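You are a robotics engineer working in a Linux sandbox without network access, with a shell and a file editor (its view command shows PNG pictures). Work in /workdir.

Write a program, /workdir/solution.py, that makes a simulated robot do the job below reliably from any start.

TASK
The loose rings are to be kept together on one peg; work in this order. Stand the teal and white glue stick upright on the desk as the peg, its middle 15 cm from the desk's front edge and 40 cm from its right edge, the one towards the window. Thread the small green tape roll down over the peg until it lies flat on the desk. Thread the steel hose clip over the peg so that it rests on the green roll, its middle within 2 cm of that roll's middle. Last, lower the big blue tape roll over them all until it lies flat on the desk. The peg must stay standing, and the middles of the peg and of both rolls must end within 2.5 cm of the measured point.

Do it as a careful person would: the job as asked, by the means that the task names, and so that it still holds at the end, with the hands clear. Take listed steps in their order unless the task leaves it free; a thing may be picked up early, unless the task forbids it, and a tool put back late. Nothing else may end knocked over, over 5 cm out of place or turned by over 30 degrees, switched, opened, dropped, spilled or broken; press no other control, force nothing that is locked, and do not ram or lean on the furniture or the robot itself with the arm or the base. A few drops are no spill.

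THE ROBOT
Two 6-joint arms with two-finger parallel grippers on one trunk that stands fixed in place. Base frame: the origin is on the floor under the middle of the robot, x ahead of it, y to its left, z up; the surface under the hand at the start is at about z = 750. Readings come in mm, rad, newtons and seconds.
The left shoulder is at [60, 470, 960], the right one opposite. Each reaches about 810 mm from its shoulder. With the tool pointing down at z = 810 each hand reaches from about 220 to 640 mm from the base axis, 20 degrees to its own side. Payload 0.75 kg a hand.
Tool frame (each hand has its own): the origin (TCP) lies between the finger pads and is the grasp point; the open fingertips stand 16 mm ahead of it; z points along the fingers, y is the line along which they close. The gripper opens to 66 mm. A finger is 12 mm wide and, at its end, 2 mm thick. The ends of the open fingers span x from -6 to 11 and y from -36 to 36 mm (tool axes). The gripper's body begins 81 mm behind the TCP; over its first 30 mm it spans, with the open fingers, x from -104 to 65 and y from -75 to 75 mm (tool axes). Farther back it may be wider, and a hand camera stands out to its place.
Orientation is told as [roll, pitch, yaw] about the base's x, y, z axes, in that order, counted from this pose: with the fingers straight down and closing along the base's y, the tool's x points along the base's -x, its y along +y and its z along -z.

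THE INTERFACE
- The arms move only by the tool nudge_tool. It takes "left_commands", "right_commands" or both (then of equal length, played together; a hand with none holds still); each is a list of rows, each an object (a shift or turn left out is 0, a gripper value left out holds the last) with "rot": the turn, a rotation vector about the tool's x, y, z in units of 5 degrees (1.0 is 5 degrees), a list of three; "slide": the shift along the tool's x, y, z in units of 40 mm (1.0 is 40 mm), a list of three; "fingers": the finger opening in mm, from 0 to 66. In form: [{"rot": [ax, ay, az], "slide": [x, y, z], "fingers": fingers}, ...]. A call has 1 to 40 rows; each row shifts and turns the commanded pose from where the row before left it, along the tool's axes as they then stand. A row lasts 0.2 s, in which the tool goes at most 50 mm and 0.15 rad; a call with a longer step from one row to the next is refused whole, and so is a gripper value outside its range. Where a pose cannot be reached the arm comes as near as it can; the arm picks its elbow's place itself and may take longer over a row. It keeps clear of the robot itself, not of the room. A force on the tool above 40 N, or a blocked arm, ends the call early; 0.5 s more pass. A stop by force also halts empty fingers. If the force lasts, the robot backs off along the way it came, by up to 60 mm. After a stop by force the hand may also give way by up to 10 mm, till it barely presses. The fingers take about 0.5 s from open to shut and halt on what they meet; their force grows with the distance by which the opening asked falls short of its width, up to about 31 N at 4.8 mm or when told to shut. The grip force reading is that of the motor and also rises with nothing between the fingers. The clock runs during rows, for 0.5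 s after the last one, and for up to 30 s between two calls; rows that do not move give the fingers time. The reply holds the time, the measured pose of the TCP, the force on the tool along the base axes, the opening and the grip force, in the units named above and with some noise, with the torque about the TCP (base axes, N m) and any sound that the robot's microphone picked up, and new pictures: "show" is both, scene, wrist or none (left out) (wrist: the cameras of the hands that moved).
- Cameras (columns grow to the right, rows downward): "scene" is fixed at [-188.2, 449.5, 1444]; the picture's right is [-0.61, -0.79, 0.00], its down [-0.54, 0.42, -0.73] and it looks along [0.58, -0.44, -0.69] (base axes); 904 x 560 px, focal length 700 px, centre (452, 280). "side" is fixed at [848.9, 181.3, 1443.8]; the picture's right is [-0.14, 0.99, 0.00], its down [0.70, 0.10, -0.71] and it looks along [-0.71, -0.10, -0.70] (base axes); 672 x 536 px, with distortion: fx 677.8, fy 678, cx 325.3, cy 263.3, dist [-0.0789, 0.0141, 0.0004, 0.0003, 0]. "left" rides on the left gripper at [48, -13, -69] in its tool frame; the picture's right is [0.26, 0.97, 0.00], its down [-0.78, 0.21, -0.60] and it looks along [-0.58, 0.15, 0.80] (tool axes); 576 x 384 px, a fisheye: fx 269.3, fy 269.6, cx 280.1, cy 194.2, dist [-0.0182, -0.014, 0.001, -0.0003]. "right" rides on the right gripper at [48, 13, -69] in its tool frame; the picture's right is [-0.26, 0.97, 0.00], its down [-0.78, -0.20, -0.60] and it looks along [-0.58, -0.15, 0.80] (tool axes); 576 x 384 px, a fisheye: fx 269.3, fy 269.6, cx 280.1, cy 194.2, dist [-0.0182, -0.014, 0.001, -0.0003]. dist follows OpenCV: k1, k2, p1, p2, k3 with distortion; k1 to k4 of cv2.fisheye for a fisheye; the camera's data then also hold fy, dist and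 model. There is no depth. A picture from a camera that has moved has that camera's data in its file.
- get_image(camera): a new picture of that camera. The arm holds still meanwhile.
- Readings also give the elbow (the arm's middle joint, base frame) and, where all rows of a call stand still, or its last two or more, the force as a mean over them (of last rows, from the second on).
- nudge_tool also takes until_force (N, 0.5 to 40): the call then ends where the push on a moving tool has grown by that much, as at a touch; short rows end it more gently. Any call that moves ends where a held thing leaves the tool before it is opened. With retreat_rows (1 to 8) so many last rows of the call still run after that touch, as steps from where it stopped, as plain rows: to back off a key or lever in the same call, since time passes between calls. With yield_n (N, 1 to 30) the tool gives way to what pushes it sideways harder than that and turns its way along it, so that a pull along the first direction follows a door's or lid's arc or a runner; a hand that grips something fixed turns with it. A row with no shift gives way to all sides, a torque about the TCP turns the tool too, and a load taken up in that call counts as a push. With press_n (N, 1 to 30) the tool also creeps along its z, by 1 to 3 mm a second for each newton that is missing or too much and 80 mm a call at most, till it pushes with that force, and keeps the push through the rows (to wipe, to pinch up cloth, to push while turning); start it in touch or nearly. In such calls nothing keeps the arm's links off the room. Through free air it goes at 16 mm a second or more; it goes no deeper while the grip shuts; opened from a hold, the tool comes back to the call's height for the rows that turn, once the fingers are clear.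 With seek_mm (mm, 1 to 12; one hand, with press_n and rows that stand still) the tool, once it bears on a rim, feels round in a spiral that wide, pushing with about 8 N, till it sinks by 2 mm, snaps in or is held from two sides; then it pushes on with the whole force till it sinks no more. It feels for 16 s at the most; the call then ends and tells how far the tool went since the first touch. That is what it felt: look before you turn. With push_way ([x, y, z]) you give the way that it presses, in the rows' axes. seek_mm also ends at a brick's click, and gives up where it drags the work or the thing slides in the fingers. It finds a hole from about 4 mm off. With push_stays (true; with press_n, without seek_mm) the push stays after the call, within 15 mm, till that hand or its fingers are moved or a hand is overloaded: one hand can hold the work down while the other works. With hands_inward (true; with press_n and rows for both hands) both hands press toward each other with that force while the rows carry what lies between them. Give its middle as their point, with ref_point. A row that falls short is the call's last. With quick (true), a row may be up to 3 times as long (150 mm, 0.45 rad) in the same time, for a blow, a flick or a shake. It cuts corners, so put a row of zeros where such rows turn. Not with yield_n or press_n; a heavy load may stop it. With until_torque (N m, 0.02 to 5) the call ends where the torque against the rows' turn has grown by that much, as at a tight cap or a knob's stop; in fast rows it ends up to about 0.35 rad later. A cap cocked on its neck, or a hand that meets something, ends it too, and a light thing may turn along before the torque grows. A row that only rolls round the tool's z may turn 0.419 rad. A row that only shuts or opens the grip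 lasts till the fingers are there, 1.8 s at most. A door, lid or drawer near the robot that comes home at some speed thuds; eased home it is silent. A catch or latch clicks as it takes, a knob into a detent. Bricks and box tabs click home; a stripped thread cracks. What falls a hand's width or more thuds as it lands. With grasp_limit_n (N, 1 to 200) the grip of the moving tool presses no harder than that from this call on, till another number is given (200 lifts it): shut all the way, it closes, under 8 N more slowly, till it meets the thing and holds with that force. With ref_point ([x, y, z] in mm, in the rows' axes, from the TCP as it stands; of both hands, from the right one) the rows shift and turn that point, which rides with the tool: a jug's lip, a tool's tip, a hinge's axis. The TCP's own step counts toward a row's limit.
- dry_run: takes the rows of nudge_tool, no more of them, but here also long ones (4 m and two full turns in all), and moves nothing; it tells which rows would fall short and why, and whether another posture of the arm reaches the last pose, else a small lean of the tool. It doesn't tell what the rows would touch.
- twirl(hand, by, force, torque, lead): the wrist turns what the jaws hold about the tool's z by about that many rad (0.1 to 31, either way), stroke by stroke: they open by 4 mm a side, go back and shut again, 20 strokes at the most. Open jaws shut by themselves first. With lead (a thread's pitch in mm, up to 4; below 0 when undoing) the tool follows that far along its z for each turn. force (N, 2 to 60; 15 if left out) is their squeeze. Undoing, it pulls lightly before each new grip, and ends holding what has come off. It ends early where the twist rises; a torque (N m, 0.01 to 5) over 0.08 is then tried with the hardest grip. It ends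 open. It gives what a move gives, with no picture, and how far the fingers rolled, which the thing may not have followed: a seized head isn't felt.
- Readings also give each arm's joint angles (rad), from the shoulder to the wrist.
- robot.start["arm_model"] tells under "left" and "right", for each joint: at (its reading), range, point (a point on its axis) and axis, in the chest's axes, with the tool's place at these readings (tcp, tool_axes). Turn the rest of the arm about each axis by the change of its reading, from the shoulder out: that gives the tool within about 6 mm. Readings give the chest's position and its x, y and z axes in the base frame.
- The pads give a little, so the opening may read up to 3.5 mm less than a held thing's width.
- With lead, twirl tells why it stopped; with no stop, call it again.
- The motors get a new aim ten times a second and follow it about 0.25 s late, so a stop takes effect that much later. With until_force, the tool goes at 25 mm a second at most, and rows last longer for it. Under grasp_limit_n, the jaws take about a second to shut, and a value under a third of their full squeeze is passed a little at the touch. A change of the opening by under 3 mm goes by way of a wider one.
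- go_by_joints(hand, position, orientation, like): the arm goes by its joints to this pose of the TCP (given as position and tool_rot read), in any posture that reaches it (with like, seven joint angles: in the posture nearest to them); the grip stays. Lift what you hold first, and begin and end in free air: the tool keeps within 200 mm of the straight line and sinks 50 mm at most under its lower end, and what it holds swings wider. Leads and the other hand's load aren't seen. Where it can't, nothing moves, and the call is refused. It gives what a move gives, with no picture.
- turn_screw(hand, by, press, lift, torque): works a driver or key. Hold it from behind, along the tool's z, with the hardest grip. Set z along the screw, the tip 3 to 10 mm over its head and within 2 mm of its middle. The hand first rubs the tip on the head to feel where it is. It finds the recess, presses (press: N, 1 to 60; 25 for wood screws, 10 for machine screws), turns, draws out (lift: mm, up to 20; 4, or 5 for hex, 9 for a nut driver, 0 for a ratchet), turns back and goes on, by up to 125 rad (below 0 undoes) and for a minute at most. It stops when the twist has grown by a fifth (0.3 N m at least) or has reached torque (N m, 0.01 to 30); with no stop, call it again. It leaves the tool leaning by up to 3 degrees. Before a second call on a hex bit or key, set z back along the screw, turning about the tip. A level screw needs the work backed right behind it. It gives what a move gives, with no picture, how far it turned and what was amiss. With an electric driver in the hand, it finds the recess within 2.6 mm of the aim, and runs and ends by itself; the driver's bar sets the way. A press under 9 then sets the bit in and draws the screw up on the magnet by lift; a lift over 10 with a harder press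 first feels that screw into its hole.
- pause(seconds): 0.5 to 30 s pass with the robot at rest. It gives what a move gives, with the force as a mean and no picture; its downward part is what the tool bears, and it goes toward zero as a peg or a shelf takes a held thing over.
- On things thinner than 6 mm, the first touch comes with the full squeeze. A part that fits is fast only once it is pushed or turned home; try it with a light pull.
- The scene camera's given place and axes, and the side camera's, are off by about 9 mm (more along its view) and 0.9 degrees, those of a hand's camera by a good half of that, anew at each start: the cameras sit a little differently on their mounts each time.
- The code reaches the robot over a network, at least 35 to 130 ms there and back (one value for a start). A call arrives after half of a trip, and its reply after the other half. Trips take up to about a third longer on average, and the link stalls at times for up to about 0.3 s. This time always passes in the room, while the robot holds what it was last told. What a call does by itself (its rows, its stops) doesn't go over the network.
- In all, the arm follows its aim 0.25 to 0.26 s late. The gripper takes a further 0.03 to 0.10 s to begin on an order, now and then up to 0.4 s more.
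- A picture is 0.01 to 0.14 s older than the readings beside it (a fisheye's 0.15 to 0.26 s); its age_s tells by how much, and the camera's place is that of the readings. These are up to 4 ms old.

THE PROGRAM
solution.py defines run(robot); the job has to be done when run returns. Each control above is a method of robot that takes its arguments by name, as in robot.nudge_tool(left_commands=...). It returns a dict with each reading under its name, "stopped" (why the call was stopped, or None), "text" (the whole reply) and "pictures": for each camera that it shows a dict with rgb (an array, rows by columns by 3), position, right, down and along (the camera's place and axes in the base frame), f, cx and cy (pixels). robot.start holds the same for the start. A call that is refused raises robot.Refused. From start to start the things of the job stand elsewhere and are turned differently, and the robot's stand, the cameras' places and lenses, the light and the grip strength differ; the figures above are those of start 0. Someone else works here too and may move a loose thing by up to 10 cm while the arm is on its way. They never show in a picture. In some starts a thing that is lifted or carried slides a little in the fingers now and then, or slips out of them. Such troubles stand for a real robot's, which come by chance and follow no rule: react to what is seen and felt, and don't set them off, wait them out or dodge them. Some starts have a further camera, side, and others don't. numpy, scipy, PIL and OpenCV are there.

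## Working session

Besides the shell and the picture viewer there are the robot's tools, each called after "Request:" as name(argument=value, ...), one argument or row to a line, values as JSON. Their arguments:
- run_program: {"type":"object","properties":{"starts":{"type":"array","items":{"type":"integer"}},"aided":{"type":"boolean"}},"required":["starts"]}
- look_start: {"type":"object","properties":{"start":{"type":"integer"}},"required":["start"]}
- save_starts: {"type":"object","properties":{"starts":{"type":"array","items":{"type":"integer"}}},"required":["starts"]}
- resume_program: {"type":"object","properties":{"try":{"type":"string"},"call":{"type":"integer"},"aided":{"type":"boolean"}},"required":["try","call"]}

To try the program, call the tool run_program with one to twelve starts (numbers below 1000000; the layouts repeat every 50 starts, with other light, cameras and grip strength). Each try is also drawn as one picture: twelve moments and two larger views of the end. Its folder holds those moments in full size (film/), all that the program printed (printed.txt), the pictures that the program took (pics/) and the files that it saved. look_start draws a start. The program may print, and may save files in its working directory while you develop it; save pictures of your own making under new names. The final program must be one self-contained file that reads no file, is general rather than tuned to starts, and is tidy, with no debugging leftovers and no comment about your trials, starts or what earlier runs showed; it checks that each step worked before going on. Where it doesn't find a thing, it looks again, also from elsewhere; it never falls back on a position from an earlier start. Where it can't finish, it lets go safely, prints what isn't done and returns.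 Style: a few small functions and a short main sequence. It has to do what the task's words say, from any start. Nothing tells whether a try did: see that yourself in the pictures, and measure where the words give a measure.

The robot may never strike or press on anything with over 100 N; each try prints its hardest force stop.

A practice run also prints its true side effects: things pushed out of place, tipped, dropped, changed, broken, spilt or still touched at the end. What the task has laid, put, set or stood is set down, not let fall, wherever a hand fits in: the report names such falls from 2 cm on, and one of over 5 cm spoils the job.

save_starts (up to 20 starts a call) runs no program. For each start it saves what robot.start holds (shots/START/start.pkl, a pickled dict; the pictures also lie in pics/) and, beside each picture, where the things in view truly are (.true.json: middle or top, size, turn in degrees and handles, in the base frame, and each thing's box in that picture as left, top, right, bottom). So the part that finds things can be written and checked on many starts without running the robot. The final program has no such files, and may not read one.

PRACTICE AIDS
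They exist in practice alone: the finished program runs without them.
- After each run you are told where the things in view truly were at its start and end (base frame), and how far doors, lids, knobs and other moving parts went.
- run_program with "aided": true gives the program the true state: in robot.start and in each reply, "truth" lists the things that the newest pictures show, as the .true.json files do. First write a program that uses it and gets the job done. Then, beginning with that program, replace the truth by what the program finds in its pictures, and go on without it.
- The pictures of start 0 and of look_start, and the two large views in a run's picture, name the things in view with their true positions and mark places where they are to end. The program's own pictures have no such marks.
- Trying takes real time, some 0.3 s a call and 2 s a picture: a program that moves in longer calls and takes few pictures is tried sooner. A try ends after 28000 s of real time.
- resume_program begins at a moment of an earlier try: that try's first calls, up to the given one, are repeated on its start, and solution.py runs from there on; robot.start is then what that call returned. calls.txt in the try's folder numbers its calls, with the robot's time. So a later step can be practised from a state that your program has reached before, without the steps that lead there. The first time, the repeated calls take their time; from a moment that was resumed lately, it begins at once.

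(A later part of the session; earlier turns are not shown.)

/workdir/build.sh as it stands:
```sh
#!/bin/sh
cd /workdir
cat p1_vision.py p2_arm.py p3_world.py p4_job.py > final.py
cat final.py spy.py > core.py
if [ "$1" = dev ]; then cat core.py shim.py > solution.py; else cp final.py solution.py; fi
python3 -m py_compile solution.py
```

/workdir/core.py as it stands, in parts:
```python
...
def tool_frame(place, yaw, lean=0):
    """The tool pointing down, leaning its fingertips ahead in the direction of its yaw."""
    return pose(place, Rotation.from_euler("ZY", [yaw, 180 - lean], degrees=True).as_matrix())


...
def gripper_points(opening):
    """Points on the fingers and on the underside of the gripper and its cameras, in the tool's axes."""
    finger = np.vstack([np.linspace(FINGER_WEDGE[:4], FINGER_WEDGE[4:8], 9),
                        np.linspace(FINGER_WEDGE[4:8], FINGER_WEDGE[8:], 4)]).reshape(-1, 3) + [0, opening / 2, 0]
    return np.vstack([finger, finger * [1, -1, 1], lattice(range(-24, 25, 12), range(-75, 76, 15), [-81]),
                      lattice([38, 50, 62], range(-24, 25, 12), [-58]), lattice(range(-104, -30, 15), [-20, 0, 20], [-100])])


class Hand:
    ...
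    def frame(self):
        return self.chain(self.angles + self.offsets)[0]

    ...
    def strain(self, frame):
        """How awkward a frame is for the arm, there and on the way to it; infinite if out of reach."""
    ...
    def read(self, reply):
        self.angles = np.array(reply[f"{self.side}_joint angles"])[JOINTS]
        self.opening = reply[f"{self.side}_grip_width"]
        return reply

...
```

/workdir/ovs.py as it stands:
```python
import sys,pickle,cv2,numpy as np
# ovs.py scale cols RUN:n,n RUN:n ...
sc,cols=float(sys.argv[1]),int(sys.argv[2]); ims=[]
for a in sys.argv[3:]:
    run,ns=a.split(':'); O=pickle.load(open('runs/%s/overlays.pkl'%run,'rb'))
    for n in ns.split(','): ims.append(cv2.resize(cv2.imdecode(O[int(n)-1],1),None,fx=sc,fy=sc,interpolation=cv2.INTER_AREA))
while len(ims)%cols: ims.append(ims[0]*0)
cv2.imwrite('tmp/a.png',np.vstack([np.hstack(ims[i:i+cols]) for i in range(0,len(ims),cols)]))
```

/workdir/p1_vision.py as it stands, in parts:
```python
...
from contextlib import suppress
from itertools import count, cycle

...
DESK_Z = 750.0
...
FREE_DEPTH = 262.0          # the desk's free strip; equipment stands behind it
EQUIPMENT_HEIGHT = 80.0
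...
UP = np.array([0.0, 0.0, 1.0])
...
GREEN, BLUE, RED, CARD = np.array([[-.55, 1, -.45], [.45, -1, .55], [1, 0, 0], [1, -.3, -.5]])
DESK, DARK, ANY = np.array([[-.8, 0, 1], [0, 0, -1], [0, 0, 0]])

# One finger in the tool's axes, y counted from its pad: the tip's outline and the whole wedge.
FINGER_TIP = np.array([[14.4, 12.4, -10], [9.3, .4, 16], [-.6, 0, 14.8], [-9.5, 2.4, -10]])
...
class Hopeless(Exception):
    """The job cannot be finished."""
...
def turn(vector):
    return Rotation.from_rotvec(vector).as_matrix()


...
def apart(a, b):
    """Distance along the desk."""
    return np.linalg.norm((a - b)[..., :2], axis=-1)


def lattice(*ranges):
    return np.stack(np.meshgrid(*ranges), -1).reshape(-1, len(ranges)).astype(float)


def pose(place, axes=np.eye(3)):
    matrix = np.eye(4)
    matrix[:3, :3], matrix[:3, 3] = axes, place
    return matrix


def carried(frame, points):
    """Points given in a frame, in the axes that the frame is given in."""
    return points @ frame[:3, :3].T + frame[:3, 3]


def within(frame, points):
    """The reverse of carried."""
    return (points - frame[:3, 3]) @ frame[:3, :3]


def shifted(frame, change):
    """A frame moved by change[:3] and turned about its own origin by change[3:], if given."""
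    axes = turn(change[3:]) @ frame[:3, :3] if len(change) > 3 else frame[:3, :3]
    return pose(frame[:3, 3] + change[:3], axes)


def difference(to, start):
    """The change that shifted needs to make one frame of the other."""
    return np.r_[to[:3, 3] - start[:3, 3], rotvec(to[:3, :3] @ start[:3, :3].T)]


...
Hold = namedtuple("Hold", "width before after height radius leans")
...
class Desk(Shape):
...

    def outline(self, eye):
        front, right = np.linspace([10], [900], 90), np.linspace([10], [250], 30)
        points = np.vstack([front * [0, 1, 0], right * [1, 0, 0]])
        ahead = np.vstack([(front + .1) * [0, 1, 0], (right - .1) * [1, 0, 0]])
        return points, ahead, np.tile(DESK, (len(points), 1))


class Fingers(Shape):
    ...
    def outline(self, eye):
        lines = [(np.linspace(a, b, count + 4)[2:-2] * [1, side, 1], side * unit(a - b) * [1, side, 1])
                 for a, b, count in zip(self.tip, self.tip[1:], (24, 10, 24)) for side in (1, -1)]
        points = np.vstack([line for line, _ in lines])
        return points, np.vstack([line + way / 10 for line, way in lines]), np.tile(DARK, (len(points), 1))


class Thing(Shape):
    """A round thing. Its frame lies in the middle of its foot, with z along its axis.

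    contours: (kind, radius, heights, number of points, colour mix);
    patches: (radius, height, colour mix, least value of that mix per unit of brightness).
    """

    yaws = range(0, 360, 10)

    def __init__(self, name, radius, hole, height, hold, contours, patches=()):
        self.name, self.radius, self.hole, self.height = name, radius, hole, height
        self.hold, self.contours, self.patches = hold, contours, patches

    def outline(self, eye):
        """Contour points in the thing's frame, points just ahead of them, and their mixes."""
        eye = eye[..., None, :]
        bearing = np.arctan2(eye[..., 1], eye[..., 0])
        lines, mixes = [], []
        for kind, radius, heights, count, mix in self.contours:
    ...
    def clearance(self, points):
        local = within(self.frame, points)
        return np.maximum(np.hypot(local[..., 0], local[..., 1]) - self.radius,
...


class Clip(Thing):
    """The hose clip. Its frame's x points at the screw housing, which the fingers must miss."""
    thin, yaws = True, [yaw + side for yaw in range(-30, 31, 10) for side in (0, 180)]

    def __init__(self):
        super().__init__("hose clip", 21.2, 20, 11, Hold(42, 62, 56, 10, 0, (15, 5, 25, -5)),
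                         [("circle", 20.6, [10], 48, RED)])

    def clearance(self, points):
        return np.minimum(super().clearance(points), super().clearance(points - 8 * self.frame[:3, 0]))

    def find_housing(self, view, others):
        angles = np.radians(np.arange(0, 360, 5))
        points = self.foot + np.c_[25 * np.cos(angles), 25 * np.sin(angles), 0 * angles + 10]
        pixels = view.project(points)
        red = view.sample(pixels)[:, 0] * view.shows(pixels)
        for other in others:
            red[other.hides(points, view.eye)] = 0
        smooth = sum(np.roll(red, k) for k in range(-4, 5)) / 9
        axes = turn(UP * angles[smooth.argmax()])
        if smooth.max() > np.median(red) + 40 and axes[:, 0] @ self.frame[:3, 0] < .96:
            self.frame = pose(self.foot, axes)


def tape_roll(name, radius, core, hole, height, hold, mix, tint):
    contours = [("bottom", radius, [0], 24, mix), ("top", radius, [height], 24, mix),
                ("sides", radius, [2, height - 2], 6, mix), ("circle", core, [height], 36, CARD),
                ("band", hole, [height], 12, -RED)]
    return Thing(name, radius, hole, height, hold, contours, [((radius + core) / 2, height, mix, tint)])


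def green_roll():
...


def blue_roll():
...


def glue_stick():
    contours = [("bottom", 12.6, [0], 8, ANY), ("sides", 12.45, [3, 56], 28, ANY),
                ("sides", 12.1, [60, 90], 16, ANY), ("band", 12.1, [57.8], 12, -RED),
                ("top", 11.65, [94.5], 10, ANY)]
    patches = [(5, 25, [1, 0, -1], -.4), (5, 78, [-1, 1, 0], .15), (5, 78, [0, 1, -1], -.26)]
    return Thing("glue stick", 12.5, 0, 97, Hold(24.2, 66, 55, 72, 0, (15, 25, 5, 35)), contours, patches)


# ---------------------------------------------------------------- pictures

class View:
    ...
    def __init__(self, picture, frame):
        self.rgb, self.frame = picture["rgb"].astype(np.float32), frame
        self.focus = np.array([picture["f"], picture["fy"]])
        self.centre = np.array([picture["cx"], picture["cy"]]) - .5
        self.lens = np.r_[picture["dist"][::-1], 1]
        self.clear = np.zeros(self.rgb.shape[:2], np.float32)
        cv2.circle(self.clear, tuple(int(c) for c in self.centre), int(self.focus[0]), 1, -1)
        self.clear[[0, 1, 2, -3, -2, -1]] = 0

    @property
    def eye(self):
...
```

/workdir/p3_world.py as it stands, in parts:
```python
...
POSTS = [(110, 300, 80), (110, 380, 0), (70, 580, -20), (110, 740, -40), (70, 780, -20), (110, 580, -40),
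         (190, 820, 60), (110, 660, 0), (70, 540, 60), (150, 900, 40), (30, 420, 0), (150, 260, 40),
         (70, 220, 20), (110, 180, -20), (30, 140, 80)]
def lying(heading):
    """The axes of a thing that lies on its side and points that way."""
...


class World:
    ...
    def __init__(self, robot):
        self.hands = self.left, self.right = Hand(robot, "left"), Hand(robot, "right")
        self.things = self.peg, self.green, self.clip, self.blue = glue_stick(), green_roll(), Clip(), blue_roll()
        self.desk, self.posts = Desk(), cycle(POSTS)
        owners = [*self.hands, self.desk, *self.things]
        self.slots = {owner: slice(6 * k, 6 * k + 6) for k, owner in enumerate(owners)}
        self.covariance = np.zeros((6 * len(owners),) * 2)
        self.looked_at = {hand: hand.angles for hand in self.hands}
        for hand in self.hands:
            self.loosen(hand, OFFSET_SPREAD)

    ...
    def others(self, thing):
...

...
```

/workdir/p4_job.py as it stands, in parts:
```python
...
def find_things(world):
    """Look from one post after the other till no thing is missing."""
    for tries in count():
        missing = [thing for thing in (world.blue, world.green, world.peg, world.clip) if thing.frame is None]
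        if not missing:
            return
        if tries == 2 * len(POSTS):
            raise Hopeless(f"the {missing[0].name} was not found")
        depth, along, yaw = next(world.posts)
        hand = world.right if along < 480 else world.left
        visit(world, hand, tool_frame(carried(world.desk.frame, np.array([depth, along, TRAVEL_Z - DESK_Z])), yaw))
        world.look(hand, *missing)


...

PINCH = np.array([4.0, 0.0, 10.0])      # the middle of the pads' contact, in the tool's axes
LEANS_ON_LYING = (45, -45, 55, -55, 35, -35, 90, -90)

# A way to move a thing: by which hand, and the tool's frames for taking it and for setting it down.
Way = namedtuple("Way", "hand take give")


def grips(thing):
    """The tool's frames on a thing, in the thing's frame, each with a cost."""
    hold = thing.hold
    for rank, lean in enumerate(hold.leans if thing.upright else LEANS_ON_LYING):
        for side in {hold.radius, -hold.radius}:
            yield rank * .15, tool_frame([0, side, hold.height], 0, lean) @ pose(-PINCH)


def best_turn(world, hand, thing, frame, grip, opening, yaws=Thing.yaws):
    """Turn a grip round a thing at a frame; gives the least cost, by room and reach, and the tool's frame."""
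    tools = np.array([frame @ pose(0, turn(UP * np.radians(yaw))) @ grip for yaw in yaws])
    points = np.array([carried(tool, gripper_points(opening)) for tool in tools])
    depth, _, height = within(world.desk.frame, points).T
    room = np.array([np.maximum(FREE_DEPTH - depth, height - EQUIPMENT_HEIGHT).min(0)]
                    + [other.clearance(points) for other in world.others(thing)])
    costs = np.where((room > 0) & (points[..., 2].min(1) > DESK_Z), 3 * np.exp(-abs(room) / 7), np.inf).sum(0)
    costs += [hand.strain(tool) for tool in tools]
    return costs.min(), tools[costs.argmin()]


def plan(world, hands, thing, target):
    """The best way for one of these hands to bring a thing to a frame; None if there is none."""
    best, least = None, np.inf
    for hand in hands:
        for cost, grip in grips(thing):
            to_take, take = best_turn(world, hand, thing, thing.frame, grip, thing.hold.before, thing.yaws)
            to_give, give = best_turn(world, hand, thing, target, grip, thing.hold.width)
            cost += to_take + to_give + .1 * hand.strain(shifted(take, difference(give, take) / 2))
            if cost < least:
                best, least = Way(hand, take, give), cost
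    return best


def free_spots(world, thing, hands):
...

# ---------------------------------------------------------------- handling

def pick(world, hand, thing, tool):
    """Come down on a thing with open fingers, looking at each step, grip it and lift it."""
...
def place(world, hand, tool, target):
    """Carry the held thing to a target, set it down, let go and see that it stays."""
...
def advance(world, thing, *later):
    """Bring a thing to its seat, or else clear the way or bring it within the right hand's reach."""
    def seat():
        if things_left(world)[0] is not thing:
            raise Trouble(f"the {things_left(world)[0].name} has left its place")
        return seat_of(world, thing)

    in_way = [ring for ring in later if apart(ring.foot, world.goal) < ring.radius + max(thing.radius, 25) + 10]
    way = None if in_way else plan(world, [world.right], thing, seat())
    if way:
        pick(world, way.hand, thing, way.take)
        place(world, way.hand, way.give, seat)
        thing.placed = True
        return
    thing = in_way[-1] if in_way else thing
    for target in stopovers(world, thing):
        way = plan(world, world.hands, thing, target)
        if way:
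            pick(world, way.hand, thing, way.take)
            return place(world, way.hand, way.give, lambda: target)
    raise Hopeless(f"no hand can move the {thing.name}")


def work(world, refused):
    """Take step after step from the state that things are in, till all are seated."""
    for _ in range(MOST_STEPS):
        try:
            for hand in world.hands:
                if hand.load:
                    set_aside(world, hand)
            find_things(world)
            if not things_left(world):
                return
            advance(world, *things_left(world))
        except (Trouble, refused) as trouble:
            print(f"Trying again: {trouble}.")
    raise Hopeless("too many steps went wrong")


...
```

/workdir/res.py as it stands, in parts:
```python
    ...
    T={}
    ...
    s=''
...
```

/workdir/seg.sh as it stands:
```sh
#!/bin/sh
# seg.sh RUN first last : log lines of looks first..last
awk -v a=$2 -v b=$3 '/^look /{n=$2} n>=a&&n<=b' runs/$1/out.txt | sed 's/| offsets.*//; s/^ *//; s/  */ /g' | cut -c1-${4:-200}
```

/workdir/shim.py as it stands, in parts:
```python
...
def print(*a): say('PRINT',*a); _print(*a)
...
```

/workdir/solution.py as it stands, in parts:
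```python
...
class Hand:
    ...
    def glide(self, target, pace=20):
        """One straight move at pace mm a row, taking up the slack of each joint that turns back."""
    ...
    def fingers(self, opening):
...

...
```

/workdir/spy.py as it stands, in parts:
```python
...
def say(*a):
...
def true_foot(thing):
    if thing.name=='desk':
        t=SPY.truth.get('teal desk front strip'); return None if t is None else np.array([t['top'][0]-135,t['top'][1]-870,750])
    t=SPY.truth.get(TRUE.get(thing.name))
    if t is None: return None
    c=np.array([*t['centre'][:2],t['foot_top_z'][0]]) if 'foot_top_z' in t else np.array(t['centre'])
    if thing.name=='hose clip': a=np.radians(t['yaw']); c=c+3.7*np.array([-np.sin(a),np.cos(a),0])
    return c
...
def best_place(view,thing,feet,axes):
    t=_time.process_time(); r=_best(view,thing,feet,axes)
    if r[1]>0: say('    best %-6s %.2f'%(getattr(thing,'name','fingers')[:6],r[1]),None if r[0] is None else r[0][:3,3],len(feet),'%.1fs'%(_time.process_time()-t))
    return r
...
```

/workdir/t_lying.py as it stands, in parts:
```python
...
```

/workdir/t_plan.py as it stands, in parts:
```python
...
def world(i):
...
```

```bash
cd /workdir && python3 - <<'EOF'
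s=open('p1_vision.py').read()
s=s.replace("from itertools import count, cycle","from itertools import cycle, product")
open('p1_vision.py','w').write(s)
s=open('p4_job.py').read()
s=s.replace("    for tries in count():\n","    for tries_left in range(2 * len(POSTS), -1, -1):\n").replace("        if tries == 2 * len(POSTS):\n","        if not tries_left:\n")
a=s.index("PINCH = "); b=s.index("# ---------------------------------------------------------------- handling")
s=s[:a]+'''PINCH = np.array([4.0, 0.0, 10.0])      # the middle of the pads' contact, in the tool's axes

# A way to move a thing: the hand, the tool's frames for taking it and for setting it down, and its new frame.
Way = namedtuple("Way", "hand take give target")


def grips(thing):
    """The tool's frames on a thing, in the thing's frame, each with a cost."""
    hold = thing.hold
    for rank, lean in enumerate(hold.leans):
        for side in {hold.radius, -hold.radius}:
            yield rank * .15, tool_frame([0, side, hold.height], 0, lean) @ pose(-PINCH)


def best_turn(world, hand, thing, frame, grip, opening, yaws=Thing.yaws):
    """Turn a grip round a thing at a frame; gives the least cost, by room and reach, and the tool's frame."""
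    tools = np.array([frame @ pose(0, turn(UP * np.radians(yaw))) @ grip for yaw in yaws])
    points = np.array([carried(tool, gripper_points(opening)) for tool in tools])
    depth, _, height = within(world.desk.frame, points).T
    room = np.array([np.maximum(FREE_DEPTH - depth, height - EQUIPMENT_HEIGHT).min(0)]
                    + [other.clearance(points) for other in world.others(thing)])
    costs = np.where((room > 0) & (points[..., 2].min(1) > DESK_Z), 3 * np.exp(-abs(room) / 7), np.inf).sum(0)
    costs += [hand.strain(tool) for tool in tools]
    return costs.min(), tools[costs.argmin()]


def plan(world, hands, thing, targets):
    """The best way to bring a thing to the first of these frames that a hand can bring it to, if any."""
    takes = []
    for hand, (cost, grip) in product(hands, grips(thing)):
        to_take, take = best_turn(world, hand, thing, thing.frame, grip, thing.hold.before, thing.yaws)
        if to_take < np.inf:
            takes.append((cost + to_take, hand, grip, take))
    for target in targets:
        best, least = None, np.inf
        for cost, hand, grip, take in takes:
            to_give, give = best_turn(world, hand, thing, target, grip, thing.hold.width)
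            cost += to_give + .1 * hand.strain(shifted(take, difference(give, take) / 2))
            if cost < least:
                best, least = Way(hand, take, give, target), cost
        if best:
            return best
    return None


def free_spots(world, thing, hands):
    """Empty places on the desk for a thing, the roomiest and easiest to reach for these hands first."""
    places = lattice(np.arange(thing.radius + 20, FREE_DEPTH - thing.radius - 20, 15), range(100, 900, 15), [0])
    spots = carried(world.desk.frame, places)
    room = apart(spots, world.goal) - (world.green if thing in (world.peg, world.blue) else world.blue).radius
    for other in world.others(thing):
        room = np.minimum(room, other.clearance(spots[:, None]))
    room -= thing.radius
    reach = np.max([apart(spots, hand.points[1]) for hand in hands], 0)
    order = np.argsort(3 * np.exp(-room / 15) + np.exp((reach - 620) / 30) + 4 * np.exp(-places[:, 0] / 30))
    return spots[order[room[order] > 10]][:80:8]


def stopovers(world, thing):
    """Frames in which to leave a thing for the time being; a lying peg may have to be turned round first."""
    spots = free_spots(world, thing, world.hands)
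    yield from (pose(spot) for spot in spots)
    if not thing.upright:
        for heading, spot in product((180, 150, 110, 280, 250, 70), spots):
            target = pose(spot + UP * thing.radius, lying(heading)) @ pose(-UP * thing.height / 2)
            axis = carried(target, np.linspace(0, thing.height)[:, None] * UP)
            if target[:3, 2] @ thing.frame[:3, 2] < .95 and all(
                    other.clearance(axis) > thing.radius + 10 for other in world.others(thing)):
                yield target


'''+s[b:]
a=s.index("    way = None if in_way"); b=s.index("def work(")
s=s[:a]+'''    way = None if in_way else plan(world, [world.right], thing, [seat()])
    if way:
        pick(world, way.hand, thing, way.take)
        place(world, way.hand, way.give, seat)
        thing.placed = True
        return
    thing = in_way[-1] if in_way else thing
    way = plan(world, world.hands, thing, stopovers(world, thing))
    if not way:
        raise Hopeless(f"no hand can move the {thing.name}")
    pick(world, way.hand, thing, way.take)
    place(world, way.hand, way.give, lambda: way.target)


'''+s[b:]
open('p4_job.py','w').write(s)
s=open('p1_vision.py').read()
a=s.index("def glue_stick():"); b=s.index("# ---------------------------------------------------------------- pictures")
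s=s[:a].rstrip()+"\n\n\n"+s[b:]
a=s.index("class Clip(Thing):")
s=s[:a]+'''class Peg(Thing):
    """The glue stick, with its teal cap on top. It is held otherwise when it lies on its side."""
    name, radius, hole, height = "glue stick", 12.5, 0, 97
    contours = [("bottom", 12.6, [0], 8, ANY), ("sides", 12.45, [3, 56], 28, ANY), ("sides", 12.1, [60, 90], 16, ANY),
                ("band", 12.1, [57.8], 12, -RED), ("top", 11.65, [94.5], 10, ANY)]
    patches = [(5, 25, [1, 0, -1], -.4), (5, 78, [-1, 1, 0], .15), (5, 78, [0, 1, -1], -.26)]

    @property
    def hold(self):
        if self.frame is None or self.upright:
            return Hold(24.2, 66, 55, 72, 0, (15, 25, 5, 35))
        return Hold(24.2, 42, 42, 66, 0, (45, -45, 55, -55, 35, -35, 65, -65, 25, -25, 90, -90, 75, -75, 110, -110))


'''+s[a:]
# declarative things
a=s.index("    yaws = range(0, 360, 10)\n"); b=s.index("    def outline(self, eye):\n        \"\"\"Contour points")
s=s[:a].rstrip()+"\n    yaws = range(0, 360, 10)\n\n"+s[b:]
s=s.replace('''    thin, yaws = True, [yaw + side for yaw in range(-30, 31, 10) for side in (0, 180)]

    def __init__(self):
        super().__init__("hose clip", 21.2, 20, 11, Hold(42, 62, 56, 10, 0, (15, 5, 25, -5)),
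                         [("circle", 20.6, [10], 48, RED)])
''','''    name, radius, hole, height = "hose clip", 21.2, 20, 11
    contours, thin = [("circle", 20.6, [10], 48, RED)], True
    hold, yaws = Hold(42, 62, 56, 10, 0, (15, 5, 25, -5)), [*range(-30, 31, 10), *range(150, 211, 10)]
''')
a=s.index("def tape_roll("); b=s.index("# ---------------------------------------------------------------- pictures")
s=s[:a]+'''class Roll(Thing):
    """A roll of tape on a card core."""

    def __init__(self):
        self.contours = [("bottom", self.radius, [0], 24, self.mix), ("top", self.radius, [self.height], 24, self.mix),
                         ("sides", self.radius, [2, self.height - 2], 6, self.mix),
                         ("circle", self.core, [self.height], 36, CARD), ("band", self.hole, [self.height], 12, -RED)]
        self.patches = [((self.radius + self.core) / 2, self.height, self.mix, self.tint)]


class GreenRoll(Roll):
    """Held across its whole width."""
    name, radius, core, hole, height = "green tape roll", 30.5, 20.6, 16.7, 18.75
    mix, tint, hold = GREEN, .2, Hold(61, 66, 66, 13, 0, (20, 10, 30, 0))


class BlueRoll(Roll):
    """Held by its wall, with one finger inside."""
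    name, radius, core, hole, height = "blue tape roll", 56, 41.5, 37.5, 24.9
    mix, tint, hold = BLUE, .03, Hold(18.5, 40, 25, 21, 46.8, (25, 20, 30, 15))


'''+s[b:]
open('p1_vision.py','w').write(s)
s=open('p3_world.py').read()
s=s.replace("glue_stick(), green_roll(), Clip(), blue_roll()","Peg(), GreenRoll(), Clip(), BlueRoll()")
open('p3_world.py','w').write(s)
EOF
./build.sh dev; OMP_NUM_THREADS=1 timeout 560 python3 t_lying.py | cut -c1-200
```

```text
0 mid [180. 546.] head -174: glue:r 6/44 > 150/-45 ; ; 3s
1 mid [211. 477.] head 162: glue:r -18/45 > 130/-45 ; ; 2s
2 mid [191. 551.] head -147: glue:r 33/35 > 150/-55 ; ; 3s
3 mid [ 96. 498.] head 30: glue:l 30/-34 > -130/55 [ 92. 475.]; glue:r 60/15 > 50/15 ; ; 5s
4 mid [152. 481.] head -151: glue:r 29/34 > 160/-55 ; ; 3s
5 mid [196. 571.] head -164: glue:l 16/35 > 40/-55 [ 78. 445.]; glue:r 60/15 > 50/15 ; ; 4s
6 mid [146. 447.] head -61: glue:r 119/34 > 150/-55 ; ; 3s
7 mid [216. 428.] head -99: glue:r 81/25 > 150/-65 ; ; 2s
8 mid [141. 417.] head 104: glue:r 104/-34 > -30/55 ; ; 3s
9 mid [178. 333.] head 100: glue:r 100/-34 > -30/55 ; ; 2s
10 mid [122. 373.] head -126: glue:r 54/0 > -0/-0 [126. 430.]; glue:r -0/44 > 150/-45 ; ; 5s
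11 mid [176. 475.] head -133: glue:r 47/25 > 150/-65 ; ; 2s
12 mid [153. 456.] head -139: glue:r 41/25 > 150/-65 ; ; 3s
13 mid [ 33. 496.] head -86: glue:r 94/34 > 150/-55 ; ; 1s
14 mid [129. 367.] head 130: glue:r 130/-44 > -20/45 ; ; 3s
15 mid [184. 449.] head -56: glue:r 124/25 > 150/-65 ; ; 3s
16 mid [226. 609.] head -55: FAIL no hand can move the glue stick 1s ..FAILk 1s
17 mid [177. 404.] head -47: glue:r -47/-15 > -30/75 ; ; 3s
18 mid [174. 506.] head -150: glue:r 30/34 > 150/-55 ; ; 2s
19 mid [111. 546.] head 14: glue:l 14/-15 > 30/75 [ 62. 475.]; glue:r 60/25 > 50/25 ; ; 3s
20 mid [171. 466.] head 175: glue:r -5/45 > 150/-45 ; ; 2s
21 mid [153. 411.] head -140: glue:r 40/0 > -0/-0 [216. 520.]; glue:r 0/34 > 130/-55 ; ; 3s
22 mid [144. 427.] head 55: glue:l -125/34 > -160/-55 [108. 475.]; glue:r 60/15 > 50/15 ; ; 3s
23 mid [172. 502.] head -139: glue:r 41/25 > -70/-65 ; ; 2s
24 mid [196. 580.] head 87: glue:l -93/25 > -160/-65 [ 92. 475.]; glue:r 60/15 > 50/15 ; ; 2s
25 mid [187. 562.] head -48: glue:l -48/0 > 180/0 [126. 430.]; glue:r -0/44 > 170/-45 ; ; 3s
26 mid [ 32. 548.] head 77: glue:l -103/34 > -160/-55 [ 92. 475.]; glue:r 60/15 > 50/15 ; ; 3s
27 mid [231. 577.] head -64: FAIL no hand can move the glue stick 1s ..FAILk 1s
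28 mid [165. 416.] head -168: glue:r 12/34 > 160/-55 ; ; 2s
29 mid [190. 571.] head -85: glue:l -85/-25 > 20/65 [ 78. 445.]; glue:r 60/15 > 50/15 ; ; 3s
```

```bash
cd /workdir && cat > fault.py <<'EOF'
# practice-only fault injection, to exercise the recovery
_place=place; _done=[]
def place(world,hand,tool,target):
    if hand.load is world.peg and not _done:
        _done.append(1); rng=np.random.default_rng(int(abs(hand.frame[0,3]*1000)))
        a=rng.uniform(0,6.28); f=rng.uniform(.2,.8)
        mid=shifted(hand.frame,np.r_[difference(tool,hand.frame)[:2]*f,-30,.3*np.cos(a),.3*np.sin(a),0])
        say('== FAULT drop peg'); hand.glide(mid); hand.fingers(60); hand.fingers(0)
    return _place(world,hand,tool,target)
EOF
python3 - <<'EOF'
s=open('/workdir/spy.py').read()
s=s.replace("    if r[1]>0: say(","    if r[1]>0 and axes[2,2]>.5: say(")
s=s.replace("    c=np.array([*t['centre']","    if thing.name=='glue stick' and thing.frame is not None and not thing.upright: return np.array(t['centre'])-thing.frame[:3,2]*48.5\n    c=np.array([*t['centre']")
open('/workdir/spy.py','w').write(s)
EOF
./build.sh dev; cat fault.py >> solution.py
```

```text
(no output)
```

Request:
run_program(
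  starts=[21],
  aided=true,
)

```text
start 21: the program ran to its end; ended at 812 s after 370 calls; force stops 0; side effects: none; picture: runs/017_start21/film.png
truly, at the start (base frame, mm): glue stick middle [465.0, -42.0, 798.0], turned -152.0 degrees; teal desk front strip top [385.0, 350.0, 750.0], turned -90.0 degrees; insulating tape middle [334.0, -51.0, 759.0], turned 0.0 degrees; hose clip middle [326.0, -139.0, 756.0], turned 119.0 degrees; masking tape middle [323.0, 126.0, 762.0], turned -71.0 degrees; blue-spot cap middle [561.0, 33.0, 821.0], turned -90.0 degrees; mode dial middle [546.0, 131.0, 802.0], turned to 0.0 degrees (shut 0.0, open 60.0); green-spot cap middle [561.0, -39.0, 821.0], turned -40.0 degrees; reject bin middle [595.0, -285.0, 775.0], turned -90.0 degrees; blue-topped cylinder middle [561.0, 33.0, 789.0], turned -90.0 degrees; speed dial middle [546.0, 196.0, 802.0], turned to 90.0 degrees (shut 0.0, open 180.0); green-topped cylinder middle [561.0, -39.0, 789.0], turned -40.0 degrees; emergency stop button middle [608.0, 129.0, 819.0], slid to 0.0 (shut 0.0, open 6.0); yellow-spot cap middle [629.0, 33.0, 821.0], turned 10.0 degrees; pass bin middle [595.0, -155.0, 775.0], turned -90.0 degrees; rear belt selector middle [546.0, 262.0, 802.0], turned to 0.0 degrees (shut -45.0, open 45.0)
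truly, at the end (base frame, mm): glue stick middle [401.0, -119.0, 798.0], turned 177.0 degrees; teal desk front strip top [385.0, 350.0, 750.0], turned -90.0 degrees; insulating tape middle [402.0, -120.0, 759.0], turned -60.0 degrees; hose clip middle [407.0, -119.0, 775.0], turned 103.0 degrees; masking tape middle [402.0, -116.0, 762.0], turned -153.0 degrees; front belt selector middle [546.0, 328.0, 802.0], turned to 0.0 degrees (shut -45.0, open 45.0); rear belt selector middle [546.0, 262.0, 802.0], turned to 0.0 degrees (shut -45.0, open 45.0); speed table note middle [569.0, 429.0, 751.0]; speed dial middle [546.0, 196.0, 802.0], turned to 90.0 degrees (shut 0.0, open 180.0); power switch middle [609.0, 340.0, 796.0], turned to 11.0 degrees (shut -11.0, open 11.0); reject bin middle [595.0, -285.0, 775.0], turned -90.0 degrees; mode dial middle [546.0, 131.0, 802.0], turned to 0.0 degrees (shut 0.0, open 60.0); jog button middle [609.0, 215.0, 794.0], slid to -0.0 (shut 0.0, open 3.0); front drive wheel middle [641.0, 534.0, 801.0], turned to 0.0 degrees (shut 0.0, open 360.0); reset button middle [609.0, 180.0, 794.0], slid to -0.0 (shut 0.0, open 3.0); pass bin middle [595.0, -155.0, 775.0], turned -90.0 degrees
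truly, parts that move: mode dial turns from 0 (shut) to 60 (open) degrees: 0 at the start, 0 to 0 on the way, 0 at the end; speed dial turns from 0 (shut) to 180 (open) degrees: 90 at the start, 90 to 90 on the way, 90 at the end; emergency stop button slides from 0 (shut) to 6 (open) mm: 0 at the start, 0 to 0 on the way, 0 at the end; rear belt selector turns from -45 (shut) to 45 (open) degrees: 0 at the start, 0 to 0 on the way, 0 at the end; front belt selector turns from -45 (shut) to 45 (open) degrees: 0 at the start, 0 to 0 on the way, 0 at the end; power switch turns from -11 (shut) to 11 (open) degrees: 11 at the start, 11 to 11 on the way, 11 at the end; jog button slides from 0 (shut) to 3 (open) mm: -0 at the start, -0 to -0 on the way, -0 at the end; reset button slides from 0 (shut) to 3 (open) mm: -0 at the start, -0 to -0 on the way, -0 at the end
Trying again: the glue stick slipped out of the fingers.
Trying again: the glue stick is not where it was.
Trying again: the glue stick is not where it was.
Trying again: the glue stick is not where it was.
Trying again: the glue stick is not where it was.
Trying again: the glue stick is not where it was.
Trying again: the hose clip lies otherwise than planned.
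The peg stands with all three rings on it.
```

```bash
cd /workdir && python3 res.py 017; python3 trk.py 017_start21 | head -30; ./seg.sh 017_start21 13 200 130 | grep "^look\|glue\|==\|PRINT" | head -120
```

```text
017_start21 t=812 glue[1. 1.] insu[2. 0.] mask[2. 4.] 
     R:gl@7 [13 PRINT Trying again: the glue stick slipped out of the finger] L:gl@17 [21 PRINT Trying again: the glue stick is not where it was.] L:gl@25 [28 PRINT Trying again: the glue stick is not where it was.] L:gl@31 [35 PRINT Trying again: the glue stick is not where it was.] L:gl@41 [46 PRINT Trying again: the glue stick is not where it was.] L:gl@52 [56 PRINT Trying again: the glue stick is not where it was.] L:gl@60 R:gl@75 R:gr@90 R:ho@107 [110 PRINT Trying again: the hose clip lies otherwise than planne] R:ho@111 R:bl@127 [143 PRINT The peg stands with all three rings on it.]
0 glue stick [465. -42. 798.]
goal [ 400. -120.]
13 glue stick [464. -41. 866.]
13 glue stick [ 421. -105.  838.]
13 glue stick [437. -49. 763.]
66 glue stick [436. -48. 880.]
66 glue stick [436. -48. 889.]
66 glue stick [405.   0. 884.]
67 glue stick [405.   0. 858.]
68 glue stick [404.   2. 833.]
69 glue stick [404.   1. 821.]
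70 glue stick [405.   0. 810.]
70 glue stick [404.   2. 805.]
71 glue stick [406.   0. 799.]
81 glue stick [407.   0. 865.]
81 glue stick [ 398. -116.  868.]
82 glue stick [ 402. -120.  858.]
82 glue stick [ 400. -119.  857.]
83 glue stick [ 402. -118.  837.]
84 glue stick [ 403. -119.  824.]
84 glue stick [ 401. -119.  822.]
85 glue stick [ 401. -120.  807.]
86 glue stick [ 401. -120.  798.]
look 13 right [462.4 -44.1 830.6] []
best glue s 0.70 [465.2 -42.4 746.2] 841 0.0s
fit glue s vis 0.73 match 0.98 shift [0.4 0.3 1.5] [-0.2 0.4 -0. ]
fit glue s vis 0.73 match 0.93 shift [-2.8 -1.5 3.6] [-0.1 0.4 -0. ]
== FAULT drop peg
PRINT Trying again: the glue stick slipped out of the fingers.
look 14 left [364.4 223.2 897.6] ['glue ']
best glue s 0.38 [527.3 357.7 750. ] 26154 0.1s
fit glue s vis 1.00 match 0.61 shift [1.4 0.4 0.8] [-0. -0.1 1.9]
look 15 left [323.8 260.6 902.1] ['glue ']
best glue s 0.48 [514.3 321.3 750. ] 26313 0.1s
fit glue s vis 0.84 match 0.48 shift [-0.7 -2.5 0.3] [-0.1 -0. 6. ]
look 16 left [360.4 62.7 894. ] ['glue ']
best glue s 0.51 [528.5 -58.3 750. ] 25935 0.1s
fit glue s vis 0.88 match 0.82 shift [ 0.3 1.9 -0. ] [-0. 0. 1.2]
seen desk err[ 0.3 2.3 -0. ]; green err[-0.4 -1.3 0. ]; blue err[-0.1 -1.3 -0. ]; glue err[-0.2 1. -0.5] 
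== pick left glue stick [440.8 -28.4 772.8] yaw -107 lean 34 call 44
look 17 left [444.7 45.6 901.1] ['glue ']
fit glue s vis 1.00 match 0.79 shift [ 2.8 -0.4 -0.8] [-0.2 -0. 0.1]
seen desk err[ 0.3 2.6 -0. ]; glue err[ 0.4 1.1 -0.6]; green err[-0.4 -1.2 0. ]; hose err[-1.8 -1.6 -0. ] 
look 18 left [440.2 -28.3 900.7] ['glue ']
fit glue s vis 0.41 match 0.87 shift [-0.7 -0.5 -0.8] [-0. 0.1 -0.1]
seen desk err[ 0.3 2.6 -0. ]; glue err[ 0.4 1. -0.6]; green err[-0.3 -1. 0. ]; hose err[-1.6 -1.4 -0. ] 
look 19 left [441.6 -25.8 843.2] ['glue ']
fit glue s vis 0.81 match 0.84 shift [-0. 0.1 0.3] [-0. -0. -0.2]
seen desk err[ 0.3 2.7 -0. ]; glue err[ 0.4 1. -0.6]; green err[-0.2 -1.1 0.1] 
look 20 left [443.1 -28.9 814. ] ['glue ']
fit glue s vis 0.91 match 0.66 shift [0.6 0.7 0.3] [ 0. -0. 0.2]
seen desk err[ 0.3 2.6 -0. ]; glue err[ 0.5 0.8 -0.6]; green err[ 0.1 -1.3 0.1] 
look 21 left [442.3 -29.5 795.9] ['glue ']
fit glue s vis 1.00 match 0.59 shift [0.1 0.1 0.1] [ 0.2 -0.1 0.1]
fit glue s vis 1.00 match 0.49 shift [12.5 13.9 -0.1] [ 0.1 -0.1 -5.3]
PRINT Trying again: the glue stick is not where it was.
look 22 left [443.5 299.5 904.8] ['glue ']
best glue s 0.27 [520. 395.7 750. ] 21849 0.1s
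fit glue s vis 0.97 match 0.42 shift [ 7.9 -3.7 0.6] [-0. -0.1 5.6]
look 23 left [363.8 145.4 901.9] ['glue ']
best glue s 0.47 [421.3 -55.8 750. ] 27174 0.1s
fit glue s vis 0.86 match 0.60 shift [-6.2 2. 1.7] [-0. -0.1 6.7]
look 24 left [323.6 22.5 899. ] ['glue ']
best glue s 0.16 [364.9 69.5 750. ] 18802 0.1s
fit glue s vis 0.86 match 0.88 shift [ 0.2 1.5 -0.2] [-0.1 0. 0.8]
seen green err[ 0.1 -1.2 0.1]; blue err[ 0.4 -1.5 -0. ]; glue err[ 0.3 0.3 -0.5] 
== pick left glue stick [441.5 -29.1 772.8] yaw -107 lean 34 call 65
look 25 left [446.1 44.8 898.3] ['glue ']
fit glue s vis 1.00 match 0.81 shift [ 0.8 -0.6 -1. ] [-0.1 0. 0.1]
seen desk err[ 0.1 2.7 -0. ]; glue err[ 0.9 0.5 -0.6]; green err[ 0.2 -1.3 0.1]; hose err[-1.4 -1.7 -0. ] 
look 26 left [441.6 -28.6 899.1] ['glue ']
fit glue s vis 0.39 match 0.93 shift [-0.3 -0.4 -0.8] [-0. 0. -0.]
seen desk err[ 0.2 2.7 -0. ]; glue err[ 0.7 0.4 -0.6]; green err[ 0.1 -1.2 0.1]; hose err[-1.2 -1.6 -0.1] 
look 27 left [442. -28.8 843.7] ['glue ']
fit glue s vis 0.78 match 0.85 shift [ 0.4 0.3 -0. ] [-0.2 0.1 0. ]
seen desk err[ 0.1 2.7 -0. ]; glue err[ 0.9 0.3 -0.6]; green err[ 0.3 -1.3 0.2] 
look 28 left [442.2 -29. 812.4] ['glue ']
fit glue s vis 0.93 match 0.59 shift [-0.1 -0.4 -0. ] [ 0.1 -0. -0. ]
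fit glue s vis 0.93 match 0.69 shift [ 0.3 -2.1 -0. ] [ 0.1 -0. 1.1]
PRINT Trying again: the glue stick is not where it was.
look 29 left [402.9 380.7 903. ] ['glue ']
best glue s 0.30 [536.5 429.9 750. ] 24274 0.1s
fit glue s vis 1.00 match 0.37 shift [ 6.6 -4.7 3.4] [-0. -0.5 -0.1]
look 30 right [ 288.6 -100.2 891.6] ['glue ']
best glue s 0.41 [ 500.3 -113. 750. ] 21701 0.1s
fit glue s vis 0.74 match 0.86 shift [-1. 1.6 1.3] [ 0. -0. 0.7]
seen desk err[-0.3 2.9 -0. ]; green err[ 0.1 -1.4 0.2]; hose err[-1.2 -1.5 -0. ]; blue err[ 0.7 -1.7 -0. ]; glue err[-0.4 -0.2 -0.
== pick left glue stick [440.8 -29.6 772.9] yaw -107 lean 34 call 82
look 31 left [437.5 41.3 894.3] ['glue ']
fit glue s vis 1.00 match 0.80 shift [ 1.9 0.1 -0.2] [-0.2 -0.1 0.5]
seen desk err[-0.3 2.9 -0. ]; glue err[ 0.4 -0.1 -0.6]; green err[ 0.1 -1.5 0.2] 
look 32 left [442.3 -28. 902.9] ['glue ']
fit glue s vis 0.38 match 0.83 shift [-1.4 -0.7 -0.7] [-0. 0.1 -0.1]
seen desk err[-0.3 2.9 -0. ]; glue err[ 0.7 0.1 -0.6]; green err[ 0.3 -1.2 0.2]; hose err[-1. -1.4 -0. ] 
look 33 left [441.8 -27.4 842.4] ['glue ']
fit glue s vis 0.81 match 0.80 shift [ 0.1 -0.4 -0.7] [-0.2 0.1 -0.1]
seen desk err[-0.3 2.9 -0. ]; glue err[ 0.9 -0.1 -0.6]; green err[ 0.5 -1.3 0.2] 
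look 34 left [443.5 -29. 812.6] ['glue ']
fit glue s vis 0.92 match 0.72 shift [-0.1 0.2 -0.1] [ 0.1 -0. -0.3]
seen desk err[-0.3 2.9 -0.1]; glue err[ 1. -0.1 -0.6]; green err[ 0.5 -1.2 0.2] 
look 35 left [440.8 -29.4 792.9] ['glue ']
fit glue s vis 1.00 match 0.56 shift [0.4 0.2 0.1] [ 0.1 -0. 0. ]
fit glue s vis 1.00 match 0.53 shift [ 2.8 -1.9 -0.1] [ 0.2 -0.2 -8.9]
PRINT Trying again: the glue stick is not where it was.
look 36 right [ 401.1 -264.2 894.4] ['glue ']
best glue s 0.54 [ 524.6 -201.8 750. ] 27098 0.1s
fit glue s vis 1.00 match 0.49 shift [ 2.9 -1.5 -0.8] [-0.1 0. 1.1]
look 37 right [ 320.7 -295.2 904.5] ['glue ']
best glue s 0.47 [ 311.3 -166. 750. ] 25101 0.1s
fit glue s vis 1.00 match 0.35 shift [ 9. -0.2 0.1] [ 0. -0. -0.1]
look 38 right [ 359.8 -338.8 896.4] ['glue ']
fit glue s vis 0.39 match 0.43 shift [ 2.5 -5.8 -0. ] [-0. 0. 3.8]
look 39 right [ 280.2 -380.1 902.2] ['glue ']
best glue s 0.31 [ 304.6 -298. 750. ] 18475 0.1s
fit glue s vis 1.00 match 0.40 shift [-0.9 0.5 0. ] [-0. -0. -1.9]
look 40 right [ 358.9 -220.2 891.8] ['glue ']
best glue s 0.48 [335.6 -93.5 750. ] 22825 0.1s
fit glue s vis 1.00 match 0.99 shift [1.3 2.5 0.6] [-0.1 0. 0.8]
seen green err[ 0.3 -1.8 0.2]; hose err[-1. -1.9 0. ]; glue err[ 0.3 -1.4 -0.5] 
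== pick left glue stick [441.5 -30.8 772.8] yaw -107 lean 34 call 109
look 41 left [436.9 41. 888.9] ['glue ']
fit glue s vis 1.00 match 0.85 shift [ 1.2 0.7 -0.2] [-0.2 0. 0.1]
seen desk err[-0.3 0.8 -0.1]; glue err[ 0.9 -0.8 -0.6]; green err[ 0.4 -1.8 0.3] 
look 42 left [443.3 -29.4 901.2] ['glue ']
fit glue s vis 0.41 match 0.94 shift [-0.4 -0.3 -0.5] [-0. 0. -0.]
seen desk err[-0.3 0.8 -0.1]; glue err[ 0.9 -0.7 -0.6]; green err[ 0.5 -1.7 0.3]; hose err[-0.8 -1.8 0. ] 
look 43 left [442.8 -30.6 844.4] ['glue ']
fit glue s vis 0.78 match 0.83 shift [-0.6 -0.4 -0.4] [-0.1 0.1 -0.1]
seen desk err[-0.3 0.8 -0.1]; glue err[ 0.8 -0.6 -0.6]; green err[ 0.4 -1.7 0.3] 
look 44 left [440.5 -29.1 811.9] ['glue ']
fit glue s vis 0.92 match 0.61 shift [ 0.2 -0.2 -0.3] [ 0.1 -0. -0.2]
seen desk err[-0.3 0.8 -0.1]; glue err[ 0.9 -0.7 -0.7]; green err[ 0.5 -1.7 0.3] 
look 45 left [441.4 -31.3 794.5] ['glue ']
fit glue s vis 1.00 match 0.63 shift [ 0.2 0.3 -0.2] [ 0.1 -0. -0. ]
seen desk err[-0.3 0.8 -0.1]; glue err[ 1. -0.7 -0.7] 
look 46 left [442.3 -30.2 772.8] ['glue ']
fit glue s vis 1.00 match 0.59 shift [-0.2 0.4 0.3] [ 0. -0. 0.6]
fit glue s vis 0.66 match 0.52 shift [-2.4 0.4 -0.3] [-0. 0. 3.1]
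PRINT Trying again: the glue stick is not where it was.
look 47 right [ 362.8 -143.8 889. ] ['glue ']
best glue s 0.60 [ 524.3 -196.8 750. ] 28630 0.2s
fit glue s vis 1.00 match 0.53 shift [-0.7 2.1 2.4] [-0.2 -0.1 -0.7]
look 48 left [317.4 57.5 892.9] ['glue ']
```

```bash
cd /workdir && python3 ovs.py .66 2 017_start21:19,21,45,65
```

```text
(no output)
```

View /workdir/tmp/a.png

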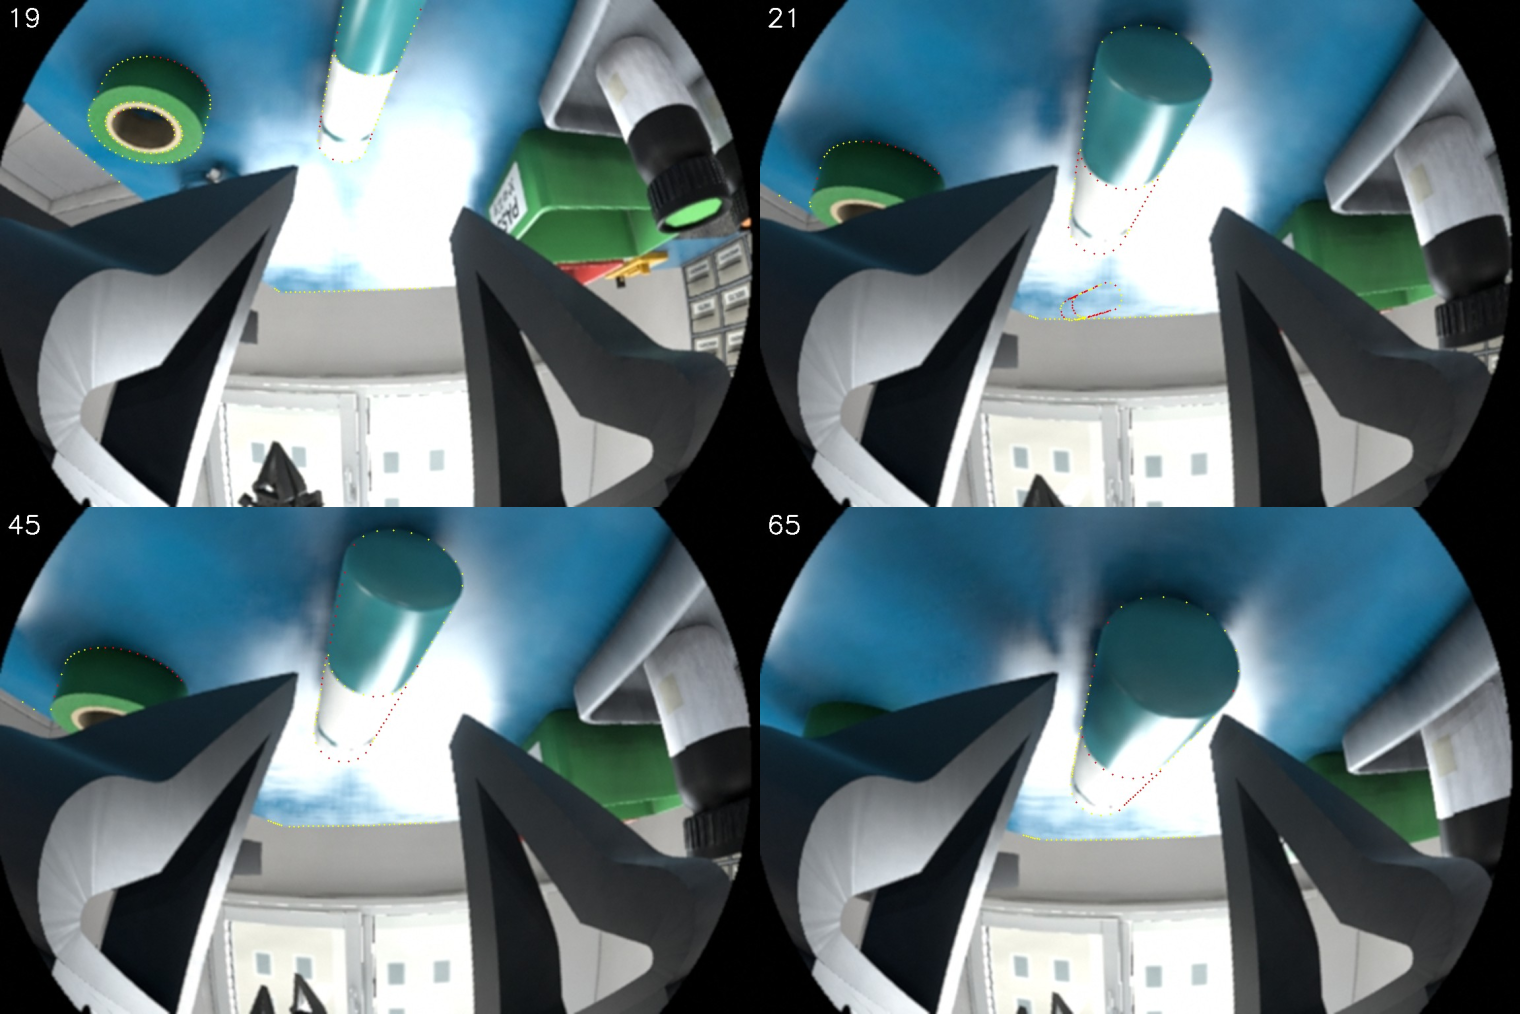

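```bash
cd /workdir && python3 - <<'EOF'
s=open('p1_vision.py').read()
s=s.replace("""        self.clear[[0, 1, 2, -3, -2, -1]] = 0
""","""        self.clear[[0, 1, 2, -3, -2, -1]] = 0
        self.clear[cv2.erode(self.rgb.min(2), np.ones((3, 3))) > GLARE] = 0
""")
s=s.replace("""DESK, DARK, ANY = np.array([[-.8, 0, 1], [0, 0, -1], [0, 0, 0]])
""","""DESK, DARK, ANY = np.array([[-.8, 0, 1], [0, 0, -1], [0, 0, 0]])
GLARE = 238                 # where a picture is brighter than this, it tells nothing
""")
open('p1_vision.py','w').write(s)
EOF
./build.sh dev; python3 - <<'EOF'
import glob,cv2,numpy as np
# how white is the glare in each run?
for run in sorted(glob.glob('/workdir/runs/01[4-7]*')):
    v=[]
    for f in sorted(glob.glob(run+'/pics/*_[lr]*.png'))[::3]:
        m=cv2.imread(f).min(2); v.append([np.percentile(m,99.9),(m>238).mean()*100])
    v=np.array(v); print(run[-11:],v.max(0).round(1),end=' | ')
EOF
python3 replay.py 017 | tail -16; grep -A3 "^look \(21\|28\|35\|45\|46\) " tmp/rp_017_start21.txt | grep "fit glue"
```

```text
014_start10 [255.   4.] | 014_start11 [254.    1.8] | 014_start12 [255.    3.3] | 014_start13 [255.    2.4] | 014_start14 [255.    5.7] | /014_start5 [254.    3.2] | /014_start6 [255.    7.6] | /014_start7 [255.    1.2] | /014_start8 [255.    3.1] | /014_start9 [255.    3.1] | /015_start7 [255.    0.8] | 016_start15 [255.    2.5] | 016_start16 [255.    2.6] | 016_start17 [255.    4.4] | 016_start18 [255.   2.] | 016_start19 [255.    2.2] | 016_start20 [255.    2.9] | 016_start21 [255.   13.6] | 016_start22 [255.    7.9] | 016_start23 [255.   8.] | 016_start24 [255.    6.2] | 017_start21 [255.   11.5] | multiprocessing.pool.RemoteTraceback: 
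"""
Traceback (most recent call last):
  File "/workdir/replay.py", line 45, in replay
    t=h.load; z=DESK_Z+W.green.height*(t is W.clip and final); f=level(h,h.frame,pose([*t.foot[:2],z]))@h.grip; W.put(t,f,2); h.load=None; t.placed=final
                                                                                                                                                    ^^^^^
UnboundLocalError: cannot access local variable 'final' where it is not associated with a value
"""

The above exception was the direct cause of the following exception:

Traceback (most recent call last):
  File "/workdir/replay.py", line 52, in <module>
    for run,stats,fits in p.imap(replay,runs):
                          ~~~~~~^^^^^^^^^^^^^
UnboundLocalError: cannot access local variable 'final' where it is not associated with a value
grep: tmp/rp_017_start21.txt: No such file or directory
```

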